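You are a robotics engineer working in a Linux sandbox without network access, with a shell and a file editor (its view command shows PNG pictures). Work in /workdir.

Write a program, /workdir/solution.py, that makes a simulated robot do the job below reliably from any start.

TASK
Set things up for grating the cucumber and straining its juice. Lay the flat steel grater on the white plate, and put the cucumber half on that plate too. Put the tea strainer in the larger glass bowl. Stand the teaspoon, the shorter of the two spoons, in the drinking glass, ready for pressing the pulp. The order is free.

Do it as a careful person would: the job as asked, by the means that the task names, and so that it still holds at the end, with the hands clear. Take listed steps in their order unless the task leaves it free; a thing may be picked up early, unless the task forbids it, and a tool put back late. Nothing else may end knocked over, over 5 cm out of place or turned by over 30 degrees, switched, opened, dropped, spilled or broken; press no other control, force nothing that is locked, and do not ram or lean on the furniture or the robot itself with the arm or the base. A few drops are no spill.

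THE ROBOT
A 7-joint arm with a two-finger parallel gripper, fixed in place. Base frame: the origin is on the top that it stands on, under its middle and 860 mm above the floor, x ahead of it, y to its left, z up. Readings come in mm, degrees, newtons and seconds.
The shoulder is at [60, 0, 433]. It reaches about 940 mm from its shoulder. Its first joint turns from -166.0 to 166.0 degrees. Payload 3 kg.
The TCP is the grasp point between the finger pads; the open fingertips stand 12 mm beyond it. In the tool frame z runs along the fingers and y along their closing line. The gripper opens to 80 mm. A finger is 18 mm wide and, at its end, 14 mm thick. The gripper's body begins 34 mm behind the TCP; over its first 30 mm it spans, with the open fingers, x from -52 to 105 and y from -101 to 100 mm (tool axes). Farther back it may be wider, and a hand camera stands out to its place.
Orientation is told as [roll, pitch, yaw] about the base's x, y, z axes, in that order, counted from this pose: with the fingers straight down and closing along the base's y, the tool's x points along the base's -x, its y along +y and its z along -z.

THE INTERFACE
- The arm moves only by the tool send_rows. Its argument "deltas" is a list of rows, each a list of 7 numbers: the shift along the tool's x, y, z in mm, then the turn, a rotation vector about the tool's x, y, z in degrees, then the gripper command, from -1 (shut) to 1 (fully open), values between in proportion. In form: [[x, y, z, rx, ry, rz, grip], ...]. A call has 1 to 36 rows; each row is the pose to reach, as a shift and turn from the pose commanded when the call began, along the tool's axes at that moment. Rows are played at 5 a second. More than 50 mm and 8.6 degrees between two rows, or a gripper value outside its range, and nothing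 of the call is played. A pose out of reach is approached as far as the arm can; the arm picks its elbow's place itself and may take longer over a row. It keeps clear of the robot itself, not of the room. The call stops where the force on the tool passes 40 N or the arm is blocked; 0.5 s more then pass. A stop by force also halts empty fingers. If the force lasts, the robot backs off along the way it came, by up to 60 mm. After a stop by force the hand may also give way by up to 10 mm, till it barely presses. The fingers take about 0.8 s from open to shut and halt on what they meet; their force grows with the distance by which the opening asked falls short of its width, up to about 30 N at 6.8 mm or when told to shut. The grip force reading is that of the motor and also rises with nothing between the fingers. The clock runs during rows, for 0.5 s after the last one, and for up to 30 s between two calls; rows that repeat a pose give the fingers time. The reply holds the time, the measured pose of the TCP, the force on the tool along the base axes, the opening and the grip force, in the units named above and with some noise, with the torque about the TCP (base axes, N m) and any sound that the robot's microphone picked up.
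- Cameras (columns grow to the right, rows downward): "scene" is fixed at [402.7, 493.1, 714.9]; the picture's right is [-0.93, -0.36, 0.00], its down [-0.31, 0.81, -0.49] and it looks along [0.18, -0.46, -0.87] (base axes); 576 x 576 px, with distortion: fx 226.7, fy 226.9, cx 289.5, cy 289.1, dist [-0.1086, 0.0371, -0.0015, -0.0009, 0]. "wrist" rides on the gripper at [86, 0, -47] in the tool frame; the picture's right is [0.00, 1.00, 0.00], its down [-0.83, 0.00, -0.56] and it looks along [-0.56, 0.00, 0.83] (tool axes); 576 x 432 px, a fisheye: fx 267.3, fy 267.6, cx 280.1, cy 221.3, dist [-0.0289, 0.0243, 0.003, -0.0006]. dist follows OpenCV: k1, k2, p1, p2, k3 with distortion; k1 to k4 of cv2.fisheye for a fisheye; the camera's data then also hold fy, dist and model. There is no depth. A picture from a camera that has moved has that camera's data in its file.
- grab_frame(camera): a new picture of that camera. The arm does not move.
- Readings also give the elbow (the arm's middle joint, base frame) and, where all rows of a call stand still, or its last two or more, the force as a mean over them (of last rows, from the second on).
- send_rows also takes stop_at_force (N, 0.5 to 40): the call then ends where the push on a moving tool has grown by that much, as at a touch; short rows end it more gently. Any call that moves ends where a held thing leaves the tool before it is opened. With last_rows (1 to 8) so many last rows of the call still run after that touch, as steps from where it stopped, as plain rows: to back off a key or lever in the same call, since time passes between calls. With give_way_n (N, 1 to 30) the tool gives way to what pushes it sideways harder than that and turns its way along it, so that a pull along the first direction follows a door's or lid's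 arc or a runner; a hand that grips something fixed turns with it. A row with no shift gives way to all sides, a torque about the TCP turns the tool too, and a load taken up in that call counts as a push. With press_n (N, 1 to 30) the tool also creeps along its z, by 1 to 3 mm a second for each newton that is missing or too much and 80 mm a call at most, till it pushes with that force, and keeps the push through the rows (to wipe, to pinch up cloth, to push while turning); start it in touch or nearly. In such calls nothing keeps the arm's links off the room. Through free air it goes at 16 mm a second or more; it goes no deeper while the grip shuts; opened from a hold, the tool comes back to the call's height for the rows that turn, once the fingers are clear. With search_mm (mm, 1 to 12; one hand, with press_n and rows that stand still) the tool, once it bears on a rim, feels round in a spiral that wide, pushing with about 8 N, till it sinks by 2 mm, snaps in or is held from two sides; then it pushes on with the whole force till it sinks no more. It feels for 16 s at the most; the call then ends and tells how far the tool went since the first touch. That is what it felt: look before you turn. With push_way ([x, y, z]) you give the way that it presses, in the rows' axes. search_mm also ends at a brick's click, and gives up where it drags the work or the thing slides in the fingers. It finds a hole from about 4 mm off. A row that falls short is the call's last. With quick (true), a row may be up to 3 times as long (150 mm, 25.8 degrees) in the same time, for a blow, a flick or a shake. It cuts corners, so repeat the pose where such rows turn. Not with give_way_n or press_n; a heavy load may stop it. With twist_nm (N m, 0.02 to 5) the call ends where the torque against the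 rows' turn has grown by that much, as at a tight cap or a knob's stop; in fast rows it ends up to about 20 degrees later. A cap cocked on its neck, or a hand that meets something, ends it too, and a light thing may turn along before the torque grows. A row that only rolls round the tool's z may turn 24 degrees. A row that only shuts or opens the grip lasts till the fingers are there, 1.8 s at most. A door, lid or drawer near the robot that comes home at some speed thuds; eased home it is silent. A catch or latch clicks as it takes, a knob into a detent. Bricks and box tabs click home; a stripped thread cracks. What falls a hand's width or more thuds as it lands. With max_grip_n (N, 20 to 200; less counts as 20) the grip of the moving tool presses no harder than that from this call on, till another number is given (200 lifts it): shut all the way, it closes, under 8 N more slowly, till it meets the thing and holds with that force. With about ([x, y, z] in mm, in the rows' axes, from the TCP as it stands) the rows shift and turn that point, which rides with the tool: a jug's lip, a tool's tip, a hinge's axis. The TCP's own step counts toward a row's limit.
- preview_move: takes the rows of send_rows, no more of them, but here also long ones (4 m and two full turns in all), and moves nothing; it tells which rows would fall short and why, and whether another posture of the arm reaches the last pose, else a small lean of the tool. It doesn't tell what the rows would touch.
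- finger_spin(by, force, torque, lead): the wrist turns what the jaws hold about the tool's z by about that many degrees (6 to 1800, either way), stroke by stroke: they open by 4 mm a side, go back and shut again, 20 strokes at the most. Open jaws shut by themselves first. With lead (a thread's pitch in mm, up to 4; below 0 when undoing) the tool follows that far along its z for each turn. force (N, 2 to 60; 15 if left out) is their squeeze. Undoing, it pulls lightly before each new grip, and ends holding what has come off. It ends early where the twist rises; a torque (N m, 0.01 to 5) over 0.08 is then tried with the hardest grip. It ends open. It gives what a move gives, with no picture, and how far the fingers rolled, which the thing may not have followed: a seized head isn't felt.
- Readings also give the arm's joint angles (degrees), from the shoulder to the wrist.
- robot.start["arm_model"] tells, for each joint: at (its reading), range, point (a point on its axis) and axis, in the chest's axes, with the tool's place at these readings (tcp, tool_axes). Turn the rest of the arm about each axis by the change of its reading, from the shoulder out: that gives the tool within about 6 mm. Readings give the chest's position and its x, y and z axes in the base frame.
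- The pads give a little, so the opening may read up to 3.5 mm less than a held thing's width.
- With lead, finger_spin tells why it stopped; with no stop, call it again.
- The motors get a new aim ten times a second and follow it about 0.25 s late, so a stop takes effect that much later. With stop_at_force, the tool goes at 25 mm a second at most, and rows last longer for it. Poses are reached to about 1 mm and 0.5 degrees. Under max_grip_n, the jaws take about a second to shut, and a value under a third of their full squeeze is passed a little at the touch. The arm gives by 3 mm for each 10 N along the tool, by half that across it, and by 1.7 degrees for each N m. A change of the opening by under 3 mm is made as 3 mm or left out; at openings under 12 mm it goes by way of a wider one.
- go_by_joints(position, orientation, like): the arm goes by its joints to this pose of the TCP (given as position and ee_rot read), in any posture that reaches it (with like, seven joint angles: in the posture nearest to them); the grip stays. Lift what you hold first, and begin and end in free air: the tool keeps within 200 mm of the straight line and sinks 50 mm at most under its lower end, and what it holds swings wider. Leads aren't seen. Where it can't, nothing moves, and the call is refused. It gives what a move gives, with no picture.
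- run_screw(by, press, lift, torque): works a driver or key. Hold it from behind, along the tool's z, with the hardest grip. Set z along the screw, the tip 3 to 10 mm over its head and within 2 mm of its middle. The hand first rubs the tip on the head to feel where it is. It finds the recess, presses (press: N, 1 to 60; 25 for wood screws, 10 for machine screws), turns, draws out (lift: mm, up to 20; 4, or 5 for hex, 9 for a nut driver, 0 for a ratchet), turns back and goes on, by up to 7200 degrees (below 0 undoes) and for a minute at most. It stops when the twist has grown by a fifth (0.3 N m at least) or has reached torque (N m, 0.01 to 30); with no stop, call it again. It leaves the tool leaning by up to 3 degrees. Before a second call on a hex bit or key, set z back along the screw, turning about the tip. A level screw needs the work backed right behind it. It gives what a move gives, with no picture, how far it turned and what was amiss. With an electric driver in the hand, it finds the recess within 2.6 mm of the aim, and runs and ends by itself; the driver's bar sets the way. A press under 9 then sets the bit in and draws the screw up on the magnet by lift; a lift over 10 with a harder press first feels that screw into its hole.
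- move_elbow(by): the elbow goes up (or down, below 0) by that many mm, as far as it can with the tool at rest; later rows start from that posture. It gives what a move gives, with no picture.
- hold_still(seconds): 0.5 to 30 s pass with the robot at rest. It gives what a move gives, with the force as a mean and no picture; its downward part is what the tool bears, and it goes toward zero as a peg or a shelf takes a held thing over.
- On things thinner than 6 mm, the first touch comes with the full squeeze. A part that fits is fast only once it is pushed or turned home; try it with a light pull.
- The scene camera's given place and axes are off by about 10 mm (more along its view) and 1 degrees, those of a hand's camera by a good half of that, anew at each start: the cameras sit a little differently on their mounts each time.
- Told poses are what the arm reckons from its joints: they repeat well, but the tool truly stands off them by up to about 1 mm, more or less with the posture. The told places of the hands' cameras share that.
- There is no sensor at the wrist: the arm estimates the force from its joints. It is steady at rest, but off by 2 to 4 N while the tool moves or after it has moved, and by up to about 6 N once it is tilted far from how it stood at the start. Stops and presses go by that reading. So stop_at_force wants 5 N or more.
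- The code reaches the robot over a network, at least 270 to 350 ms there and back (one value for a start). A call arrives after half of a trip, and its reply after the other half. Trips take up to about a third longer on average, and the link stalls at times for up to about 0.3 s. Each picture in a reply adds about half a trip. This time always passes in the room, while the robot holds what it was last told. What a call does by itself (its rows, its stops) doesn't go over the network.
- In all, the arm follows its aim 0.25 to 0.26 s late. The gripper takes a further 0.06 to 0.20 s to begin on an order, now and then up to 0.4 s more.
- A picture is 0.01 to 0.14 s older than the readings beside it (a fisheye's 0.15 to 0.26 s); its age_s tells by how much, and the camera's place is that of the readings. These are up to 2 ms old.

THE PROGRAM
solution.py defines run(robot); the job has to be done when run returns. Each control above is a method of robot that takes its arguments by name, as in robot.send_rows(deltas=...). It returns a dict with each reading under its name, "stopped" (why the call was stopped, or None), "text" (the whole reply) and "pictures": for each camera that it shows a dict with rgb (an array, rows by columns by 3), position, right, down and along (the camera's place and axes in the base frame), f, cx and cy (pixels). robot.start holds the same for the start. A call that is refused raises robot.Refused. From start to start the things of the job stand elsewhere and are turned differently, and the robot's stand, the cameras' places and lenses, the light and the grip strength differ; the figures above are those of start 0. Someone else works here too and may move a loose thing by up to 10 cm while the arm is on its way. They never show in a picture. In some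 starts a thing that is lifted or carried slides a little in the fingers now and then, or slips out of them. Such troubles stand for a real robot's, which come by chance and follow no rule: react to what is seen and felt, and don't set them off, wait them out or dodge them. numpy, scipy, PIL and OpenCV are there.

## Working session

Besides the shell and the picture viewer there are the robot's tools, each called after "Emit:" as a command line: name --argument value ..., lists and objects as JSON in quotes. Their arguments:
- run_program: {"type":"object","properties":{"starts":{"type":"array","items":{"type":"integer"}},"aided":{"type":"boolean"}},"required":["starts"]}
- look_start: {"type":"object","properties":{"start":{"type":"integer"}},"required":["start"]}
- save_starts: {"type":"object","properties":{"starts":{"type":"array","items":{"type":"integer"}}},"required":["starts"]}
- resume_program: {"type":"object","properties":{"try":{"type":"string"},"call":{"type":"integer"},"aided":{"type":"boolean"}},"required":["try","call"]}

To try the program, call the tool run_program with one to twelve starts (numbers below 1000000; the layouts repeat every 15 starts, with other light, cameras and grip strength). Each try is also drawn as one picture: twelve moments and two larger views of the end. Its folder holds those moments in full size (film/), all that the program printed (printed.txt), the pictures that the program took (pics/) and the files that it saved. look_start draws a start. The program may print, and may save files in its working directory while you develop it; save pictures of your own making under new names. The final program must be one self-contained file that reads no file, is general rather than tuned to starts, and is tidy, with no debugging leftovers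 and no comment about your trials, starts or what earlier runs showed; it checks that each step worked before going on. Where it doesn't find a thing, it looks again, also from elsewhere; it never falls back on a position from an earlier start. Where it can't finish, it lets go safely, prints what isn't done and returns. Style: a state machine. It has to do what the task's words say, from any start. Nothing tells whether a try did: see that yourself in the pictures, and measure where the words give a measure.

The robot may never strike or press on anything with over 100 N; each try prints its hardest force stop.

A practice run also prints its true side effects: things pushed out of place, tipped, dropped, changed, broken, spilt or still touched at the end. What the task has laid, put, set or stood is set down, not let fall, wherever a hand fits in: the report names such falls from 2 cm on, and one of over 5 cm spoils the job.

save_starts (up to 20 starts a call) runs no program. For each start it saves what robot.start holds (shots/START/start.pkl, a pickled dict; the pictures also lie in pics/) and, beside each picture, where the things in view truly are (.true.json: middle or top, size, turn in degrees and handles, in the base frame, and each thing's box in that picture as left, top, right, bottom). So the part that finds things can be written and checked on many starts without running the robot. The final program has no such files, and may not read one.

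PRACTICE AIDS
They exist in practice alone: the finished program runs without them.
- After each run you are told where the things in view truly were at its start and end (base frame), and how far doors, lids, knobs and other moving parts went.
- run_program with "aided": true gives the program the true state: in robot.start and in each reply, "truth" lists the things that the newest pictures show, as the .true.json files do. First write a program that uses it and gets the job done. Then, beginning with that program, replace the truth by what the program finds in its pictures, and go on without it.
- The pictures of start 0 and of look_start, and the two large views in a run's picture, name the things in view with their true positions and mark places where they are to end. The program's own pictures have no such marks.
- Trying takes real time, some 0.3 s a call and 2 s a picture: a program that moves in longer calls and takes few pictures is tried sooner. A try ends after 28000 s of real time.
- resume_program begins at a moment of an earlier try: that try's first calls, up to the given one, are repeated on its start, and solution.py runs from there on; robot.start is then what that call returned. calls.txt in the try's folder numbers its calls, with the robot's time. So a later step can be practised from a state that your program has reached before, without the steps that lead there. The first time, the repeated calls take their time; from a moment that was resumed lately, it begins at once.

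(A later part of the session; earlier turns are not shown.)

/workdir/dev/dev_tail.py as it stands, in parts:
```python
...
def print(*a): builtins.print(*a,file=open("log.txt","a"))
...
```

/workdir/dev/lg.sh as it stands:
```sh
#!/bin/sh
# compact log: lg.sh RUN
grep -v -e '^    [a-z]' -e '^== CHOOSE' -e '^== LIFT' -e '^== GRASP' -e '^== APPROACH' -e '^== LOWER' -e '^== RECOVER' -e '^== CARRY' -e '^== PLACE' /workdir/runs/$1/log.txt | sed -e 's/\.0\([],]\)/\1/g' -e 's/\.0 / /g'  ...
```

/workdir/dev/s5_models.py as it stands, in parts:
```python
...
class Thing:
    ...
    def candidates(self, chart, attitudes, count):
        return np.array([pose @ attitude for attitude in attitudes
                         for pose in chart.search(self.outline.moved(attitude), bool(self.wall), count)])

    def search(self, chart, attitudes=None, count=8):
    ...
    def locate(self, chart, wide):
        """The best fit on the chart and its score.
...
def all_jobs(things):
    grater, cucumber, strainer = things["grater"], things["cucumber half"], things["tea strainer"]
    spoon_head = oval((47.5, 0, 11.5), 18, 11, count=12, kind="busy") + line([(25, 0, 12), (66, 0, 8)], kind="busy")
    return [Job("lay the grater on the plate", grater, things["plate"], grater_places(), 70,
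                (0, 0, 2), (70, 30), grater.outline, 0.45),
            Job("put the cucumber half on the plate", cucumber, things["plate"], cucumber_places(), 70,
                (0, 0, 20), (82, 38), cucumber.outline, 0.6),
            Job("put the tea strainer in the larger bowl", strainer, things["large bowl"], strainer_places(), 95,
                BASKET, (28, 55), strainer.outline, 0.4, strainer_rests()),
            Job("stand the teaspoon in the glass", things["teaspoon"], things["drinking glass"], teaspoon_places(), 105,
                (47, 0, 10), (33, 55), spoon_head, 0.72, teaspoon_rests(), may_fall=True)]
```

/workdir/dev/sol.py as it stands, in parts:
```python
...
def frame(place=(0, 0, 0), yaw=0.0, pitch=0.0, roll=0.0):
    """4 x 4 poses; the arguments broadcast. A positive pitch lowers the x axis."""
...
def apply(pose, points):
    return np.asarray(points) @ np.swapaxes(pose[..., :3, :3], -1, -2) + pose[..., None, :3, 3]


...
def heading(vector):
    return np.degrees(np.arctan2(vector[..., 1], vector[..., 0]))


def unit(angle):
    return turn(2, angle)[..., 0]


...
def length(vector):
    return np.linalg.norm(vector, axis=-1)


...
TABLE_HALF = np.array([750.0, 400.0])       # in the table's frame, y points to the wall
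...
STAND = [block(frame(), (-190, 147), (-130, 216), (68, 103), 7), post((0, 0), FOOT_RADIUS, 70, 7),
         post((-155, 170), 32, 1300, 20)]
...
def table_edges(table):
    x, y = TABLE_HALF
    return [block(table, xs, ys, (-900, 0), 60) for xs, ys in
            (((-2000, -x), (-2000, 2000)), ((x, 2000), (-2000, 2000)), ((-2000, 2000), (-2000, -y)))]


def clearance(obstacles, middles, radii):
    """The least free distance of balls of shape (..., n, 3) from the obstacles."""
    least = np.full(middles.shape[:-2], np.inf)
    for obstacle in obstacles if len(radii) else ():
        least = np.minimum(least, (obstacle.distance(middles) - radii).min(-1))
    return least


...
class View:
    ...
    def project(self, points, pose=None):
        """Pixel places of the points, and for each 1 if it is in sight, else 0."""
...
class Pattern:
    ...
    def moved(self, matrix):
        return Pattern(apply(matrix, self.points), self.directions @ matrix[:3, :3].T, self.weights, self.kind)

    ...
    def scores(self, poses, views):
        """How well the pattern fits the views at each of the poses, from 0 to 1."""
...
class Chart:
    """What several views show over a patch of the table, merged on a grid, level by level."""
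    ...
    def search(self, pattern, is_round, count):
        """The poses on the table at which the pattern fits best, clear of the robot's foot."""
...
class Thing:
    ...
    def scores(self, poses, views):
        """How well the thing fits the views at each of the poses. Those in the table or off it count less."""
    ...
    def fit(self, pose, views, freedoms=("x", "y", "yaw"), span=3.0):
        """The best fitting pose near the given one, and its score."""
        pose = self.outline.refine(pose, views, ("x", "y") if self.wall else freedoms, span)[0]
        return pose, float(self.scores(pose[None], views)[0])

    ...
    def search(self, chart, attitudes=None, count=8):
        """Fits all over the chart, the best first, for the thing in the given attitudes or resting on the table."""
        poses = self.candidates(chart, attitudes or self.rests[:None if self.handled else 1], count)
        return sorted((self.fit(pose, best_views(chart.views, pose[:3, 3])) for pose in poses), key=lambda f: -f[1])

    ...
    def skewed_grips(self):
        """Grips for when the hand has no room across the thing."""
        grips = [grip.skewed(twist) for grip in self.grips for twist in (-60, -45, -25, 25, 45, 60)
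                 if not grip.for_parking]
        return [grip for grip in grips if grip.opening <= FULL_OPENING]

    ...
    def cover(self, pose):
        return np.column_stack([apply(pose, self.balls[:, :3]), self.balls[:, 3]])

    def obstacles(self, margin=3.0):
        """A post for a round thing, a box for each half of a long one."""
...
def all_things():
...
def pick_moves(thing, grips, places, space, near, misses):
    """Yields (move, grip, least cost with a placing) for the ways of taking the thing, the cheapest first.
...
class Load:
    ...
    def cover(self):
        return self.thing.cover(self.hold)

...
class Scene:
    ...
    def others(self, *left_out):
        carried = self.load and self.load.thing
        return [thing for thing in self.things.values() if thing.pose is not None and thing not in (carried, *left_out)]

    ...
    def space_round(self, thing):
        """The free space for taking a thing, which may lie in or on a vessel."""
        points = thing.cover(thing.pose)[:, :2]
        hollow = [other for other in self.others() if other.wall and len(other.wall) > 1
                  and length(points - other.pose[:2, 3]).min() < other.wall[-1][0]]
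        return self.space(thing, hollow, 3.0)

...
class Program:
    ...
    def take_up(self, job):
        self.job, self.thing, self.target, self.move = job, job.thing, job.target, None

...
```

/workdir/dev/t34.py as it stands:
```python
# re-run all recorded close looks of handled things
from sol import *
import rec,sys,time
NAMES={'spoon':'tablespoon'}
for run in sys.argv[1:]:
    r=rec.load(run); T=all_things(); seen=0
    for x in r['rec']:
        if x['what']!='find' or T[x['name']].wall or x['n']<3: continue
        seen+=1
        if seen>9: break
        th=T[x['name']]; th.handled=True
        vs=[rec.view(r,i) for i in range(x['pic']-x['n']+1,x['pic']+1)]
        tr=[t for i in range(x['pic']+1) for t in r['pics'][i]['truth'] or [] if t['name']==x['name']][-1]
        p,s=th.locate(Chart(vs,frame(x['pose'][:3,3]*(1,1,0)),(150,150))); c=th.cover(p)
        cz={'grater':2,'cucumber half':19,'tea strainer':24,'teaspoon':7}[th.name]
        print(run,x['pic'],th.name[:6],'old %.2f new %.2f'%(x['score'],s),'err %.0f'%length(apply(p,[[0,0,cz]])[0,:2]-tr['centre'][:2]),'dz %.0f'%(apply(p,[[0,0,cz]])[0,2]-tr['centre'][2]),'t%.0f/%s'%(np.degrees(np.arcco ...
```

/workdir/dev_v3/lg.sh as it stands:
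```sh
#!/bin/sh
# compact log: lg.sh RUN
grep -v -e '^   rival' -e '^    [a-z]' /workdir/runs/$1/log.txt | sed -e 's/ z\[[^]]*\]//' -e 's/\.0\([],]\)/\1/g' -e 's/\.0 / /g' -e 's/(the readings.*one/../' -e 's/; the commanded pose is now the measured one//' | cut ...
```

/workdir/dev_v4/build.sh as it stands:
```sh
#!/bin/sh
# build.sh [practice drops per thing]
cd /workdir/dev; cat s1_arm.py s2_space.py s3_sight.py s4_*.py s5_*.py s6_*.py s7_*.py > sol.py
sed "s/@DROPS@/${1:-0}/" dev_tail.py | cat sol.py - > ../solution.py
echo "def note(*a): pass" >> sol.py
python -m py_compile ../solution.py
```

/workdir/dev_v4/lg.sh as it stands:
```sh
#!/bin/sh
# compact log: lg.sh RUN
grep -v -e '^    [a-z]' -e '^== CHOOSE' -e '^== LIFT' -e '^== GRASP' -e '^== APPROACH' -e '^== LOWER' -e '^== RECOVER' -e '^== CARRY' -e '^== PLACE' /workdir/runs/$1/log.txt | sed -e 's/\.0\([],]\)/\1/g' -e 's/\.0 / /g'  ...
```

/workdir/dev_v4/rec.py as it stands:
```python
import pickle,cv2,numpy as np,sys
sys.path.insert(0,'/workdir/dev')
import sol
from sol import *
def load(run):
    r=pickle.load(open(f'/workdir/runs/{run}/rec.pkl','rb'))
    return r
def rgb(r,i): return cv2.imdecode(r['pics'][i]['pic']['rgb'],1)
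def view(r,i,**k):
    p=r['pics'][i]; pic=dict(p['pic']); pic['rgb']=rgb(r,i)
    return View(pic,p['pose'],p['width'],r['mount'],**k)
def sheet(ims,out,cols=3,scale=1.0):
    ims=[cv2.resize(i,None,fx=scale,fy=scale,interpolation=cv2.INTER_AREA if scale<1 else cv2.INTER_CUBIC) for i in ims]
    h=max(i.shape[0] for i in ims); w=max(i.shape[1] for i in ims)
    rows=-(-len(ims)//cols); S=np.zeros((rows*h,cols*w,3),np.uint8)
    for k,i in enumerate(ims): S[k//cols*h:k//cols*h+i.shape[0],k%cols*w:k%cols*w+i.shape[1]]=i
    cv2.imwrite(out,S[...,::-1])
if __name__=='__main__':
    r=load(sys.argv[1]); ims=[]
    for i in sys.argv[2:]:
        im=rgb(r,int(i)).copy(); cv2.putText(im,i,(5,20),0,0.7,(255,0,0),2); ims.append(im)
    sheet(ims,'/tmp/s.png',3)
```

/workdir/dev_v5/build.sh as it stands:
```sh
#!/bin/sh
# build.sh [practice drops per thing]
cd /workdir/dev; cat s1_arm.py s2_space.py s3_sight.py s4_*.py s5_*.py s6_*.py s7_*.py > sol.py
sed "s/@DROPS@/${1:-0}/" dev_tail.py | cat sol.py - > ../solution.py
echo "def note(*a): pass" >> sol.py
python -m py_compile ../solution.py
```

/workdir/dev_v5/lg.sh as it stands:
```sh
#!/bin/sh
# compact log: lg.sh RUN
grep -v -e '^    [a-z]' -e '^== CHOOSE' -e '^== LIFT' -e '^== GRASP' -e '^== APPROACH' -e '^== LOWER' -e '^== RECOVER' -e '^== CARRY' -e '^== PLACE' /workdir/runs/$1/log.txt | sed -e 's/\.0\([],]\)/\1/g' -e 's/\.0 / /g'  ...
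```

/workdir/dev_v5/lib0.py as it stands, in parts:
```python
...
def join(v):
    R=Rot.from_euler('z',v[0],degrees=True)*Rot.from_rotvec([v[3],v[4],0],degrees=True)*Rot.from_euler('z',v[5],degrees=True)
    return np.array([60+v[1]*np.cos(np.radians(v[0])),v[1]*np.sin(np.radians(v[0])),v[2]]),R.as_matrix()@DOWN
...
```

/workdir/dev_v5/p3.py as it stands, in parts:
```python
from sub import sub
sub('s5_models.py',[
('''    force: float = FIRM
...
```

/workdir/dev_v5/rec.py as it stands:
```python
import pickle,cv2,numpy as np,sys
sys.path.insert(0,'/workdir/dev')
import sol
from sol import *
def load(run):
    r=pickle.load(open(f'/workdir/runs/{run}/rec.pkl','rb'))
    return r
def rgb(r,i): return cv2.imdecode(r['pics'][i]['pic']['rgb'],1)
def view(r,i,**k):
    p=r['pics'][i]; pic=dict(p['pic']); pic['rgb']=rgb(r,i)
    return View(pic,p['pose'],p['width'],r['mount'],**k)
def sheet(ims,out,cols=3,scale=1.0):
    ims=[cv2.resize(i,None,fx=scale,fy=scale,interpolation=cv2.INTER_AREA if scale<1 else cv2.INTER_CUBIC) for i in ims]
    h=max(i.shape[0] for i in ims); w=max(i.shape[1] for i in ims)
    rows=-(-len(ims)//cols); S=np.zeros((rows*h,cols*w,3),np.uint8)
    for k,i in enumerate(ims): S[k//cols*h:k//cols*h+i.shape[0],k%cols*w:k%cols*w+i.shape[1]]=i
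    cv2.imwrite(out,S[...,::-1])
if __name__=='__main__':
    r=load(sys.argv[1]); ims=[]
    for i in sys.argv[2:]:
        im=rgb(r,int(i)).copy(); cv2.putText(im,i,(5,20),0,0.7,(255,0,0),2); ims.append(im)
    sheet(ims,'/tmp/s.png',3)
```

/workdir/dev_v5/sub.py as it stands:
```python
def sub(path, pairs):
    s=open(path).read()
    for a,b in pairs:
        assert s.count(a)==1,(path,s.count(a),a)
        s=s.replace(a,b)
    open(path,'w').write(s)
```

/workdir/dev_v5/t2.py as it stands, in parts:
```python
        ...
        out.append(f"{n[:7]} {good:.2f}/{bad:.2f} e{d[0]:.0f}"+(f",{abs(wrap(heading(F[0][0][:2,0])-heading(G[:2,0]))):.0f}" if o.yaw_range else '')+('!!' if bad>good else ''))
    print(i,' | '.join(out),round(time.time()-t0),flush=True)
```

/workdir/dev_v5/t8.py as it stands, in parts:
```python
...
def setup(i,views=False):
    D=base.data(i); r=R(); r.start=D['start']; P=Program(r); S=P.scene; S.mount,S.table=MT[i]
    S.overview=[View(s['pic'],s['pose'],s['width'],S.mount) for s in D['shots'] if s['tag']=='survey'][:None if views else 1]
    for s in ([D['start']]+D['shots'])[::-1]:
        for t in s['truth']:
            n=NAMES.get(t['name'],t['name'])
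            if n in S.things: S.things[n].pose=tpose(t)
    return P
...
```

```bash
cd /workdir/dev; ./lg.sh 018_start36 | grep -v propped | head -90
```

```text
== ORIENT  call 2 t 606
 table [461,286,0] 0.75 1.35
== SURVEY  call 15 t 631
== LOCATE tea strainer call 41 t 671
 find large bowl score 0.45 [239,454,0] true [239,455,35] err 0.6 pic 18 views 2
 placed tea strainer score 0.08 met True [265,449,54] y160 t165 true [320,185,19] y-131 t170 err 269.9 pic 18
 find tea strainer score 0.23 [320,184,20] y-132 t170 true [320,185,19] y-131 t170 err 1.2 pic 21 views 3
 find tea strainer score 0.21 [320,183,19] y-128 t159 true [320,185,19] y-131 t170 err 1.7 pic 24 views 3
 plan 6.1 PARK [46,0,26] 68 0 a-174 b-0 cam- [24,14,7,163,-12,19,-189]
 track tea strainer score 0.30 seen 0.21 rival 0.30 at 2 [319,182,19] y-128 t159 true [320,185,19] y-131 t170 err 3.1 pic 25
 track tea strainer score 0.19 seen 0.21 rival 0.20 at 20 [319,183,19] y-127 t159 true [320,185,19] y-131 t170 err 1.9 pic 26
 down off [0.4,-0,0.1] F [-0.4,-1.1,-1.9] w 80 gf 0.0
 shut off [0.9,0.2,2] F [-2.3,-3.1,5.2] w 60.5 gf 17.0
 hold w 58.6 n 21 present 0.17 best 0.39 [4,-2,-4] SLID [329,192,101] y-128 t155 true [329,193,101] y-129 t177 err 0.9 pic 28
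 placing 1.9 PARK [514,6,3] y31 t166  tool tilt 5 way [[556,32,88],[556,32,13]] shows False
 route shrink 0 [[399,139,144],[556,32,88]]
 hold w 58.6 n 21 present 0.27 best 0.60 [8,7,10] SLID [512,4,80] y31 t180 true [514,6,79] y31 t170 err 2.7 pic 29
 !! send_rows call 77 stopped in row 7: force changed by as much as was aske [557,32,31] w 58.3
 down off [0.6,0,18.7] F [-1.3,1.4,-2.1] w 58.3 gf 17.4
== LOCATE tea strainer call 80 t 826
 find large bowl score 0.46 [239,454,0] true [239,455,35] err 1.5 pic 31 views 2
 placed tea strainer score 0.06 met True [261,438,54] y142 t165 true [515,8,3] y32 t166 err 499.5 pic 31
 find tea strainer score 0.66 [516,8,7] y31 t164 true [515,8,3] y32 t166 err 1.1 pic 34 views 3
 plan 14.1 DELIVER [-45,0,13] 17 0 a179 b4 cam- [-32,31,17,154,-23,-12,-26]
 track tea strainer score 0.39 seen 0.66 rival 0.39 at 3 [514,6,7] y30 t164 true [515,8,3] y32 t166 err 2.5 pic 35
 track tea strainer score 0.23 seen 0.66 rival 0.22 at 2 [512,5,7] y30 t164 true [515,8,3] y32 t166 err 3.9 pic 36
 !! send_rows call 102 stopped in row 7: force changed by as much as was aske [476,-20,16] w 35.0
 down off [0.8,-0.2,2] F [0,1.1,-2.1] w 35 gf 0.1
 shut off [0.8,-0.2,2] F [0.2,0.9,-2] w 17.1 gf 26.0
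 placing 11.2 DELIVER [251,449,99] y160 t89  tool tilt 90 way [[334,330,223],[334,330,215],[269,443,215],[269,443,141]] shows True
 route shrink 0 None
 route shrink 45 [[570,65,163],[635,330,254],[372,325,264],[334,330,223]]
 track large bowl score 0.19 seen 0.46 rival 0.19 at 2 [240,456,0] true [239,455,35] err 1.5 pic 39
 down off [0.4,-0,-0.4] F [2.9,-2.9,-3.8] w 16.7 gf 26.0
 (truth: tea strainer [247,452,98] -> [260,449,85] tilt 72 tcp [270,445,141] )
 (truth: tea strainer [260,449,85] -> [270,449,56] tilt 32 tcp [270,445,141] )
== CHECK tea strainer call 117 t 914
 find large bowl score 0.36 [239,454,0] true [239,455,35] err 1.2 pic 41 views 2
 placed tea strainer score 0.91 met True [270,449,58] y171 t31 true [270,449,56] y170 t32 err 0.4 pic 41
== LOCATE teaspoon call 125 t 926
 find drinking glass score 0.87 [459,514,0] true [458,514,46] err 0.6 pic 43 views 2
 find teaspoon score 0.60 [775,270,7] y84 t0 true [775,271,7] y84 t0 err 1.2 pic 45 views 2
 plan 3.7 DELIVER [-48,0,3] 7 0 a15 b-0 cam+ [14,60,0,77,22,40,94]
 track teaspoon score 0.59 seen 0.60 rival 0.59 at 0 [775,270,7] y84 t0 true [775,271,7] y84 t0 err 1.1 pic 46
 track teaspoon score 0.45 seen 0.60 rival 0.45 at 1 [775,269,7] y86 t0 true [775,271,7] y84 t0 err 1.7 pic 47
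 down off [0.5,-0.4,1.5] F [-3,-0.7,2.3] w 23.9 gf 0.3
 shut off [0.4,-0.5,1.6] F [-0.5,-0.5,-2.4] w 8.1 gf 26.3
 hold w 8.1 n 35 present 0.50 best 0.52 [-2,0,0]  [774,259,90] y84 t0 true [774,260,91] y84 t0 err 0.7 pic 49
 placing 1.7 DELIVER [447,520,72] y-30 t61  tool tilt 46 way [[487,433,227],[487,433,212],[432,528,212],[432,528,118]] shows True
 route shrink 0 [[671,240,229],[487,433,227]]
 hold w 8.1 n 35 present 0.49 best 0.49 [0,0,0]  [502,426,181] y-30 t61 true [502,425,181] y-30 t61 err 0.7 pic 50
 track drinking glass score 0.50 seen 0.87 rival 0.51 at 2 [461,514,0] true [458,514,46] err 2.6 pic 50
 down off [0.8,0.3,0] F [-0.3,-1.6,-1.1] w 8.1 gf 25.3
 (truth: teaspoon [450,520,72] -> [448,521,67] tilt 54 tcp [435,529,118] )
== CHECK teaspoon call 156 t 999
 find drinking glass score 0.81 [459,514,0] true [458,514,46] err 0.7 pic 52 views 2
 placed teaspoon score 0.84 met True [446,521,66] y-30 t52 true [448,521,67] y-30 t54 err 1.7 pic 52
== REVIEW teaspoon call 163 t 1010
== CHECK grater call 163 t 1010
 find plate score 0.87 [442,210,0] true [444,208,11] err 2.5 pic 54 views 2
 placed grater score 0.18 met True [411,262,21] y164 t8 true [406,245,19] y164 t175 err 17.5 pic 54
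 placed cucumber half score 0.99 met True [437,156,28] y-9 t0 true [437,157,25] y-11 t3 err 0.7 pic 54
== LOCATE grater call 169 t 1022
 find plate score 0.93 [442,209,0] true [444,208,11] err 1.7 pic 56 views 2
 placed grater score 0.13 met False [412,259,31] y164 t8 true [406,245,19] y164 t175 err 15.5 pic 56
 find grater score 0.04 [514,257,20] y-91 t9 true [406,245,19] y164 t175 err 108.4 pic 59 views 3
The grater is not where it was thought to be.
== SURVEY grater call 180 t 1043
== LOCATE grater call 206 t 1106
 find plate score 0.86 [442,210,0] true [444,208,11] err 2.4 pic 74 views 2
 placed grater score 0.19 met True [409,262,18] y166 t16 true [406,245,19] y164 t175 err 17.2 pic 74
 find grater score 0.04 [518,253,19] y-93 t7 true [406,245,19] y164 t175 err 112.6 pic 77 views 3
The grater is not where it was thought to be.
== SURVEY grater call 217 t 1138
== LOCATE grater call 243 t 1203
 find plate score 0.92 [442,209,0] true [444,208,11] err 2.2 pic 92 views 2
 placed grater score 0.07 met True [401,258,23] y167 t4 true [406,245,19] y164 t175 err 14.3 pic 92
 find grater score 0.29 [407,245,19] y-15 t5 true [406,245,19] y164 t175 err 0.9 pic 95 views 3
== REVIEW grater call 254 t 1235
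== CHECK tea strainer call 254 t 1235
 find large bowl score 0.30 [240,455,0] true [239,455,35] err 0.9 pic 97 views 2
 placed tea strainer score 0.80 met True [270,450,57] y169 t32 true [270,449,56] y170 t32 err 0.7 pic 97
== REVIEW tea strainer call 259 t 1267
== FINISH tea strainer call 259 t 1267 real 746 MB 306
Done: lay the grater on the plate
Done: put the cucumber half on the plate
Done: put the tea strainer in the larger bowl
Done: stand the teaspoon in the glass
```

```bash
cd /workdir/dev && cat > t36.py <<'E'
from sol import *
import rec,sys
r=rec.load('018_start36'); T=all_things(); ims=[]; th=T['grater']; th.handled=True
good=[x for x in r['rec'] if x['what']=='find' and x['pic']==95][0]['pose']
for k in (59,77,95):
    vs=[rec.view(r,i) for i in range(k-2,k+1)]
    p,s=th.fit(good,vs,th.freedoms)
    c=th.cover(p)
    print(k,'edges %.2f body %.2f low %.1f'%(th.outline.scores(p[None],vs)[0],th.body.scores(p[None],vs)[0],(c[:,2]-c[:,3]).min()),[round(float(th.outline.scores(p[None],[v])[0]),2) for v in vs])
    ch=Chart(vs,frame((406,245,0)),(150,150))
    print([ (np.round(q[:3,3]).tolist(),round(heading(q[:2,0])),round(s,2)) for q,s in th.search(ch)[:3]])
    if k!=77:
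      for v in vs:
        im=v.rgb.copy(); s=v.project(apply(p,th.outline.points))[0]
        for q in s: cv2.circle(im,(int(q.real+.5),int(q.imag+.5)),1,(255,0,0),-1)
        for q,w in zip(v.project(apply(p,th.body.points))[0],th.body.weights): cv2.circle(im,(int(q.real+.5),int(q.imag+.5)),1,(0,200,0) if w>0 else (0,0,255),-1)
        ims.append(im)
rec.sheet(ims,'/tmp/s.png',3)
E
python t36.py
```

```text
59 edges 0.36 body 0.80 low 2.9 [0.3, 0.4, 0.36]
[([321.0, 254.0, 0.0], 110, 0.01), ([334.0, 280.0, 0.0], 97, 0.01), ([338.0, 129.0, 0.0], -93, 0.0)]
77 edges 0.37 body 0.80 low 2.9 [0.33, 0.4, 0.36]
[([333.0, 278.0, 0.0], 98, 0.01), ([361.0, 107.0, 0.0], -78, 0.01), ([336.0, 134.0, 0.0], -95, 0.0)]
95 edges 0.36 body 0.82 low 6.8 [0.32, 0.4, 0.34]
[([323.0, 256.0, 0.0], 108, 0.01), ([363.0, 106.0, 0.0], -77, 0.01), ([335.0, 278.0, 0.0], 96, 0.01)]
```

View /tmp/s.png

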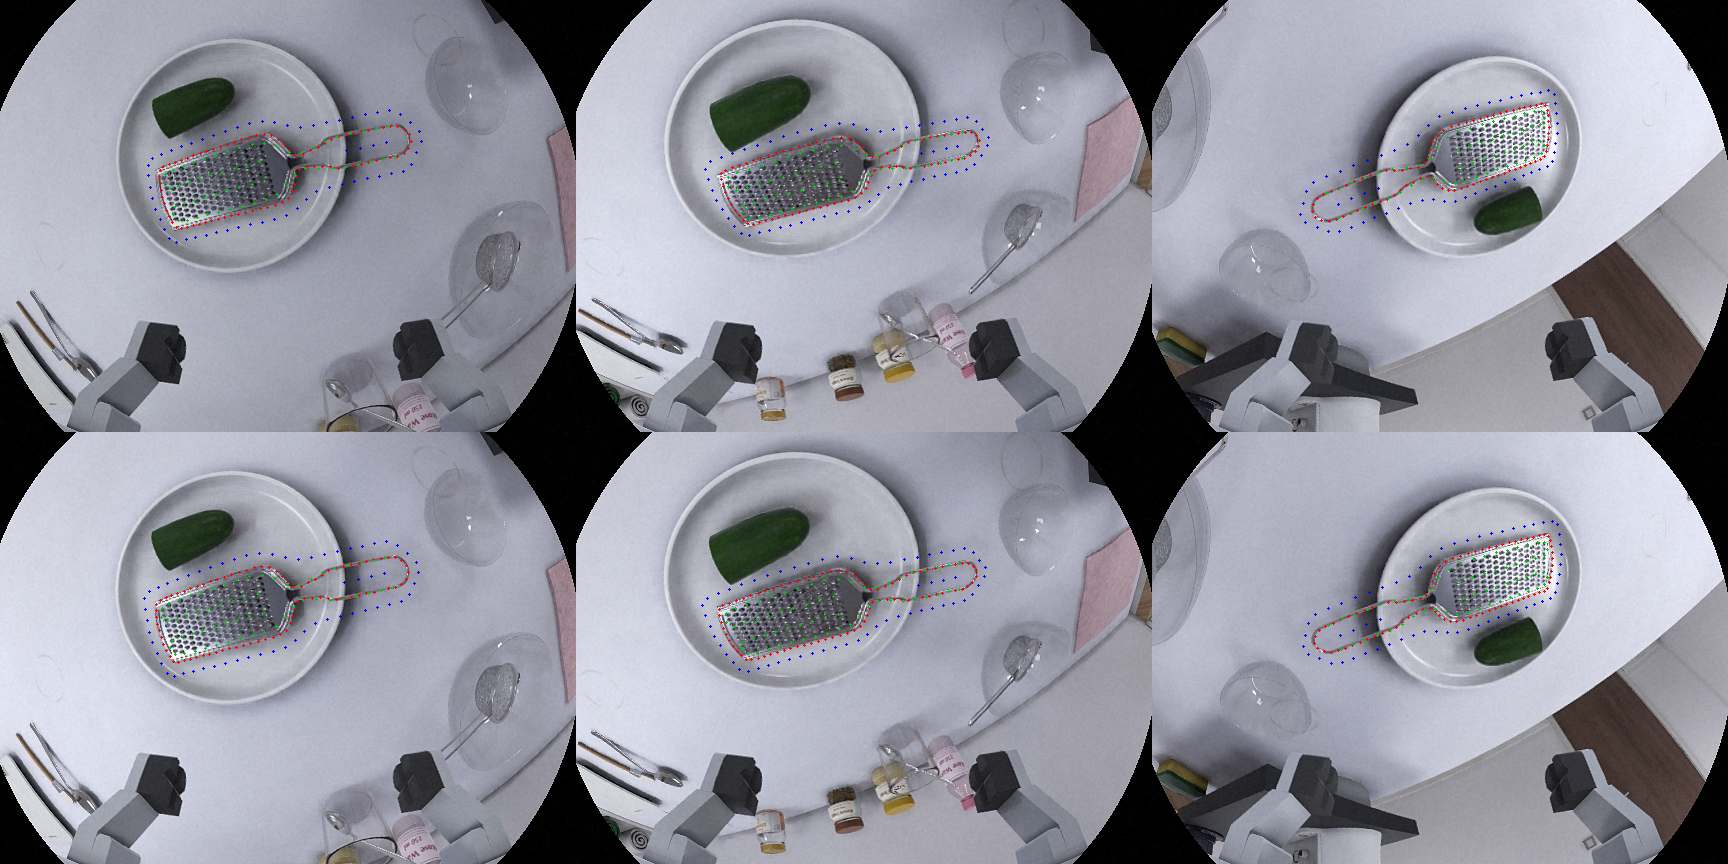

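```bash
cd /workdir/dev && grep -h 'placed grater' ../runs/01[1-3]*/log.txt | cut -c1-110 | awk '{print $4,$6,$(NF-2)}' | tr '\n' ';'; echo; grep -h 'find grater' ../runs/01[1-3]*/log.txt | awk '{print $4}' | tr '\n' ' '; echo; grep -h 'placed teaspoon' ../runs/01[1-8]*/log.txt | awk '{print $4,$(NF-2)}' | tr '\n' ';'; echo;  grep -h 'placed tea strainer' ../runs/01[1-3]*/log.txt | awk '{print $5,$(NF-2)}' | tr '\n' ';'
```

```text
0.67 True 19.0];0.67 True 19.0];0.7 True yaw;0.69 True yaw;0.68 True yaw;0.71 True yaw;0.73 True 2.5;0.75 True 2.7;0.75 True 2.1;0.70 True 2.6;0.70 True 1.3;0.03 True 116.4;0.05 True 110.9;0.64 True 2.2;0.69 True 1.7;0.72 True 2.6;0.71 True 2.6;0.67 True 2.9;0.68 True 2.8;0.64 True 3.2;0.68 True 1.2;0.72 True 1.0;0.66 True 0.9;0.71 True 2.1;0.73 True 1.7;0.74 True 1.1;0.58 True 2.8;0.65 True 2.1;0.40 True 1.3;0.44 True 0.9;0.61 True 2.4;0.43 True 1.1;0.43 True 0.2;0.62 True 1.4;0.55 True 1.2;0.55 True 2.6;
34.8, 19.1, 17.7, -455.7, -455.8, -280.9, -508.9, -242.4, -281.1, -289.3, -289.4, -289.4, -289.4, -295.5, -102.5, -872.4, -458.2, -782.3, -689.7, -458.3, -458.8, -458.6, -458.4, -460.7, -458.6, -458.8, -36.7, -36.6, 0.70 0.59 0.72 0.82 0.80 0.80 0.79 0.40 0.52 0.71 0.66 0.71 0.37 0.43 0.75 0.71 0.77 0.80 0.78 0.74 0.73 0.59 0.69 0.61 0.67 0.62 0.59 0.49 0.55 0.67 0.57 0.49 0.36 0.58 0.45 0.39 0.36 0.59 0.60 0.73 0.74 0.76 0.63 0.70 0.76 0.72 0.70 0.71 0.71 0.69 0.68 0.71 0.69 0.69 
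0.26 1.5;0.27 4.4;0.48 1.0;0.29 2.9;0.46 5.8;0.35 232.4;0.82 2.0;0.36 111.6;0.44 96.0;0.46 96.5;0.45 96.2;0.45 96.0;0.44 96.8;0.45 96.7;0.45 96.3;0.45 96.5;0.46 96.6;0.46 96.8;0.36 250.1;0.95 3.4;0.34 147.9;0.91 2.4;0.45 264.4;0.34 156.0;0.88 3.4;0.98 1.5;0.98 1.8;0.96 1.0;0.82 2.3;0.84 1.1;0.86 1.3;0.79 2.8;0.80 0.2;0.80 0.8;0.91 2.4;0.50 23.0;0.74 12.0;0.49 22.3;0.70 12.5;0.66 12.3;0.42 15.8;0.36 24.7;0.29 10.5;0.74 10.0;0.53 26.9;0.48 249.0;0.41 391.6;0.39 385.0;0.41 386.6;0.43 383.7;0.41 383.4;0.95 2.2;0.95 1.3;0.22 490.0;0.27 487.0;0.23 488.3;0.13 488.3;0.19 489.5;0.18 490.8;0.32 488.4;0.31 486.2;0.23 489.0;0.31 522.9;0.17 524.5;0.74 3.0;0.84 1.7;
0.71 0.5;0.78 0.4;0.76 2.4;0.77 1.2;0.87 0.9;0.08 232.2;0.08 596.1;0.74 0.3;0.76 0.2;0.10 77.2;0.11 641.4;0.24 830.2;0.67 1.0;0.66 0.6;0.06 200.3;0.08 207.7;0.07 167.2;0.78 0.9;0.80 0.0;0.77 1.2;0.78 1.1;0.77 1.1;0.09 436.3;0.10 604.0;0.70 0.9;0.71 1.0;0.09 136.7;0.72 0.6;0.80 0.3;0.05 560.3;0.45 4.5;0.40 7.9;0.48 5.0;0.09 259.0;0.09 269.7;0.11 100.3;0.13 86.6;0.09 313.2;0.10 310.8;0.06 258.0;0.07 320.3;0.08 329.6;0.08 329.5;0.08 329.3;0.07 223.6;0.78 1.9;0.10 521.9;0.06 466.5;0.83 1.5;0.05 248.2;0.73 1.0;0.74 0.5;
```

```bash
cd /workdir/dev && python - <<'E'
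from sub import sub
sub('s5_models.py',[('''        return np.array([pose @ attitude for attitude in attitudes
                         for pose in chart.search(self.outline.moved(attitude), bool(self.wall), count)])
''','''        patterns = [self.outline, self.body] if self.handled and self.body is not None else [self.outline]
        return np.array([pose @ attitude for pattern in patterns for attitude in attitudes
                         for pose in chart.search(pattern.moved(attitude), bool(self.wall), count)])
'''),("grater.outline, 0.45)","grater.outline, 0.3)")])
sub('t34.py',[("(150,150)));","(150,150)),True);"),("cz={","cz={"),("p,s=th.locate(Chart(vs,frame(x['pose'][:3,3]*(1,1,0))","t0=time.time(); p,s=th.locate(Chart(vs,frame(np.array(tr['centre'])*(1,1,0)+(30,20,0))"),(",flush=True",",round(time.time()-t0),flush=True"),("        cz={","        cz={")])
s=open('t34.py').read().replace("        t0=time","        if length(x['pose'][:2,3]-tr['centre'][:2])>150: continue\n        t0=time"); open('t34.py','w').write(s)
E
./build.sh; (timeout 560 python t34.py 018_start36 013_start31 013_start35 > /tmp/a & timeout 560 python t34.py 013_start36 013_start38 012_start31 >/tmp/b; wait); cat /tmp/a /tmp/b
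```

```text
018_start36 21 tea st old 0.23 new 0.23 err 1 dz 1 t169/170 low 0 88
018_start36 24 tea st old 0.21 new 0.21 err 4 dz 7 t164/170 low 10 87
018_start36 34 tea st old 0.66 new 0.66 err 1 dz 4 t164/166 low -2 24
018_start36 59 grater old 0.04 new 0.29 err 1 dz 1 t5/175 low 7 62
018_start36 77 grater old 0.04 new 0.29 err 0 dz -0 t5/175 low 5 58
018_start36 95 grater old 0.29 new 0.29 err 1 dz 0 t5/175 low 7 63
013_start31 37 grater old 0.61 new 0.61 err 2 dz -1 t10/10 low 4 17
013_start31 57 cucumb old 0.86 new 0.86 err 3 dz 0 t0/3 low 0 2
013_start31 79 tea st old 0.56 new 0.56 err 1 dz 0 t21/20 low 2 23
013_start35 29 grater old 0.62 new 0.62 err 3 dz 0 t0/0 low -0 15
013_start35 38 grater old 0.59 new 0.59 err 2 dz 2 t11/169 low 1 15
013_start35 41 grater old 0.49 new 0.49 err 3 dz 1 t12/169 low -1 57
013_start35 50 grater old 0.55 new 0.55 err 2 dz 0 t0/180 low -0 15
013_start35 59 grater old 0.67 new 0.67 err 2 dz 0 t0/180 low -0 13
013_start35 79 cucumb old 0.79 new 0.79 err 1 dz 0 t0/108 low 0 2
013_start35 82 cucumb old 0.76 new 0.76 err 3 dz 0 t0/108 low 0 2
013_start35 87 cucumb old 0.87 new 0.87 err 4 dz 0 t0/108 low 0 2
013_start35 92 cucumb old 0.76 new 0.76 err 2 dz 0 t0/108 low 0 2
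013_start36 30 grater old 0.49 new 0.51 err 2 dz 1 t22/23 low 1 63
013_start36 38 grater old 0.36 new 0.39 err 2 dz 0 t22/23 low 1 59
013_start36 45 grater old 0.58 new 0.59 err 2 dz -0 t11/168 low 1 16
013_start36 48 grater old 0.45 new 0.45 err 2 dz 1 t12/168 low -0 63
013_start36 63 grater old 0.39 new 0.39 err 1 dz -2 t7/175 low 0 55
013_start36 76 cucumb old 0.95 new 0.95 err 2 dz 0 t0/3 low 0 1
013_start36 97 tea st old 0.27 new 0.25 err 1 dz 2 t166/170 low 1 87
013_start36 100 tea st old 0.16 new 0.19 err 1 dz 1 t168/170 low -1 84
013_start38 56 cucumb old 0.89 new 0.89 err 3 dz 0 t0/3 low 0 3
013_start38 77 tea st old 0.46 new 0.45 err 1 dz 2 t26/25 low 8 82
013_start38 97 teaspo old 0.51 new 0.51 err 1 dz 0 t0/18 low -2 14
013_start38 107 teaspo old 0.51 new 0.51 err 1 dz 0 t0/18 low -2 14
013_start38 117 teaspo old 0.48 new 0.48 err 1 dz 0 t0/18 low -2 14
```

```bash
cd /workdir/dev && grep -e '(truth:' ../runs/01[0-3]*/log.txt | grep -e plate -e bowl -e glass -e tablespoon | cut -c9-140 | head -30; grep -B3 'has moved' ../runs/01[0-3]*/log.txt | grep -e truth: -e moved | cut -c9-150
```

```text
012_start30/log.txt:   (truth: plate [463, 290, 11] -> [469, 293, 11] tilt 0 tcp [488, 290, 20] )
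012_start31/log.txt:   (truth: large bowl [193, 463, 35] -> [125, 525, 35] tilt 0 tcp [399, 333, 140] )
012_start31/log.txt:   (truth: large bowl [125, 525, 35] -> [131, 533, 35] tilt 0 tcp [73, 425, 181] )
012_start31/log.txt:   (truth: large bowl [132, 534, 35] -> [130, 540, 35] tilt 0 tcp [172, 396, 156] )
012_start31/log.txt:   (truth: large bowl [130, 540, 35] -> [127, 547, 35] tilt 0 tcp [150, 487, 156] )
012_start31/log.txt:   (truth: large bowl [127, 547, 35] -> [113, 569, 35] tilt 0 tcp [209, 412, 142] )
012_start31/log.txt:   (truth: large bowl [113, 569, 35] -> [89, 614, 35] tilt 0 tcp [178, 472, 143] )
013_start35/log.txt:   (truth: drinking glass [418, -532, 46] -> [399, -546, 46] tilt 0 tcp [420, -528, 191] )
013_start35/log.txt:   (truth: drinking glass [401, -546, 46] -> [405, -541, 48] tilt 4 tcp [398, -496, 152] )
013_start37/log.txt:   (truth: drinking glass [615, 467, 46] -> [618, 459, 46] tilt 0 tcp [655, 484, 106] )
011_start16/log.txt-   (truth: grater moved [863.0, 36.0, 2.0] -> [765.0, 19.0, 2.0] tilt 0 tcp [819.8, 49.4, 98.2] )
011_start16/log.txt:GRASP: the grater has moved
011_start18/log.txt:GRASP: the cucumber half has moved
011_start20/log.txt-   (truth: tea strainer moved [0.0, -200.0, 24.0] -> [-11.0, -276.0, 24.0] tilt 3 tcp [65.3, -226.3, 121.7] )
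011_start20/log.txt:GRASP: the tea strainer has moved
012_start31/log.txt-   (truth: grater [863, 36, 2] -> [793, -31, 2] tilt 0 tcp [820, 50, 97] )
012_start31/log.txt:GRASP: the grater has moved
012_start32/log.txt-   (truth: grater [447, -456, 2] -> [493, -487, 2] tilt 0 tcp [469, -428, 96] )
012_start32/log.txt-   (truth: grater [493, -487, 2] -> [499, -492, 2] tilt 0 tcp [469, -428, 49] )
012_start32/log.txt:GRASP: the grater has moved
012_start33/log.txt-   (truth: grater [730, 82, 10] -> [746, -15, 2] tilt 0 tcp [668, 44, 98] )
012_start33/log.txt:GRASP: the grater has moved
013_start31/log.txt-   (truth: grater [863, 36, 2] -> [937, -15, 2] tilt 0 tcp [820, 50, 97] )
013_start31/log.txt:GRASP: the grater has moved
013_start35/log.txt-   (truth: cucumber half [286, -580, 20] -> [276, -582, 19] tilt 148 tcp [320, -516, 227] )
013_start35/log.txt:LOWER: the drinking glass has moved
013_start36/log.txt:APPROACH: the teaspoon has moved
013_start36/log.txt:APPROACH: the teaspoon has moved
013_start37/log.txt:LOWER: the plate has moved
013_start37/log.txt:APPROACH: the teaspoon has moved
013_start37/log.txt:APPROACH: the teaspoon has moved
013_start38/log.txt-   (truth: grater [875, -39, 2] -> [967, -22, 2] tilt 0 tcp [819, -123, 96] )
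013_start38/log.txt:GRASP: the grater has moved
```

```bash
cd /workdir/dev && cat > t37.py <<'E'
from t8 import *
rng=np.random.default_rng(1); left=[]
for I in map(int,sys.argv[1:]):
    P=setup(I,True); S=P.scene; out=[]
    for j in P.jobs:
        th=j.thing; P.take_up(j); p0=th.pose; bad=n=0
        for k in range(200):
            if n>=24: break
            th.pose=frame(p0[:3,3]+unit(rng.uniform(0,360))*rng.uniform(55,100),heading(p0[:2,0])+rng.uniform(-15,15))
            c=th.cover(th.pose); tall=[o for t in S.others(th) for o in t.obstacles(0)]+STAND[1:]+table_edges(S.table)
            if clearance(tall[:-3],c[:,:3],c[:,3])<5 or (abs(apply(np.linalg.inv(S.table),c[:,:3])[:,:2])>TABLE_HALF).any(): continue
            n+=1; spc=S.space_round(th); pl=(frame()[None],np.zeros(1))
            g=next(pick_moves(th,th.grips,pl,spc,P.arm.joints,[]),None) or next(pick_moves(th,th.skewed_grips(),pl,spc,P.arm.joints,[]),None)
            if g is None:
                bad+=1; left.append((I,th.name,{n:t.pose for n,t in S.things.items()}))
        near=[round(float(length(l[2][th.name][:2,3]-(60,0)))) for l in left if l[0]==I and l[1]==th.name]
        th.pose=p0; out.append(f"{th.name[:6]} r{length(p0[:2,3]-(60,0)):.0f} {bad}/{n} {near or ''}")
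    print(I,' | '.join(out),flush=True)
pickle.dump(left,open(f'/tmp/moved{sys.argv[1]}.pkl','wb'))
E
(timeout 570 python t37.py 0 1 2 3 4 5 6 7 & timeout 570 python t37.py 8 9 10 11 12 13 14; wait)
```

```text
8 grater r816 5/24 [903, 902, 892, 900, 875] | cucumb r606 0/24  | tea st r179 0/24  | teaspo r815 2/24 [859, 848]
0 grater r672 0/24  | cucumb r509 0/24  | tea st r375 0/24  | teaspo r763 3/24 [845, 749, 848]
9 grater r637 0/24  | cucumb r487 0/24  | tea st r319 0/24  | teaspo r710 1/24 [738]
1 grater r804 0/24  | cucumb r458 0/24  | tea st r357 0/24  | teaspo r714 1/24 [791]
10 grater r482 0/24  | cucumb r269 0/24  | tea st r273 6/24 [201, 234, 186, 193, 220, 218] | teaspo r410 2/24 [430, 433]
2 grater r598 0/24  | cucumb r456 0/24  | tea st r203 0/24  | teaspo r781 0/24 
11 grater r783 0/24  | cucumb r403 0/24  | tea st r208 0/24  | teaspo r729 0/24 
3 grater r805 0/24  | cucumb r501 0/24  | tea st r277 0/24  | teaspo r655 0/24 
12 grater r621 0/24  | cucumb r393 0/24  | tea st r157 0/24  | teaspo r792 8/24 [862, 863, 874, 877, 841, 856, 834, 871]
4 grater r700 0/24  | cucumb r369 0/24  | tea st r397 0/24  | teaspo r602 0/24 
13 grater r730 0/24  | cucumb r341 0/24  | tea st r280 0/24  | teaspo r726 0/24 
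5 grater r875 11/24 [968, 941, 944, 929, 966, 942, 940, 962, 938, 946, 927] | cucumb r691 0/24  | tea st r209 0/24  | teaspo r756 0/24 
14 grater r868 8/24 [946, 949, 941, 958, 967, 937, 939, 953] | cucumb r560 2/24 [520, 535] | tea st r210 0/24  | teaspo r773 3/24 [852, 717, 855]
6 grater r651 0/24  | cucumb r527 0/24  | tea st r260 0/24  | teaspo r765 0/24 
7 grater r640 0/24  | cucumb r362 0/24  | tea st r282 0/24  | teaspo r768 3/24 [846, 851, 859]
```

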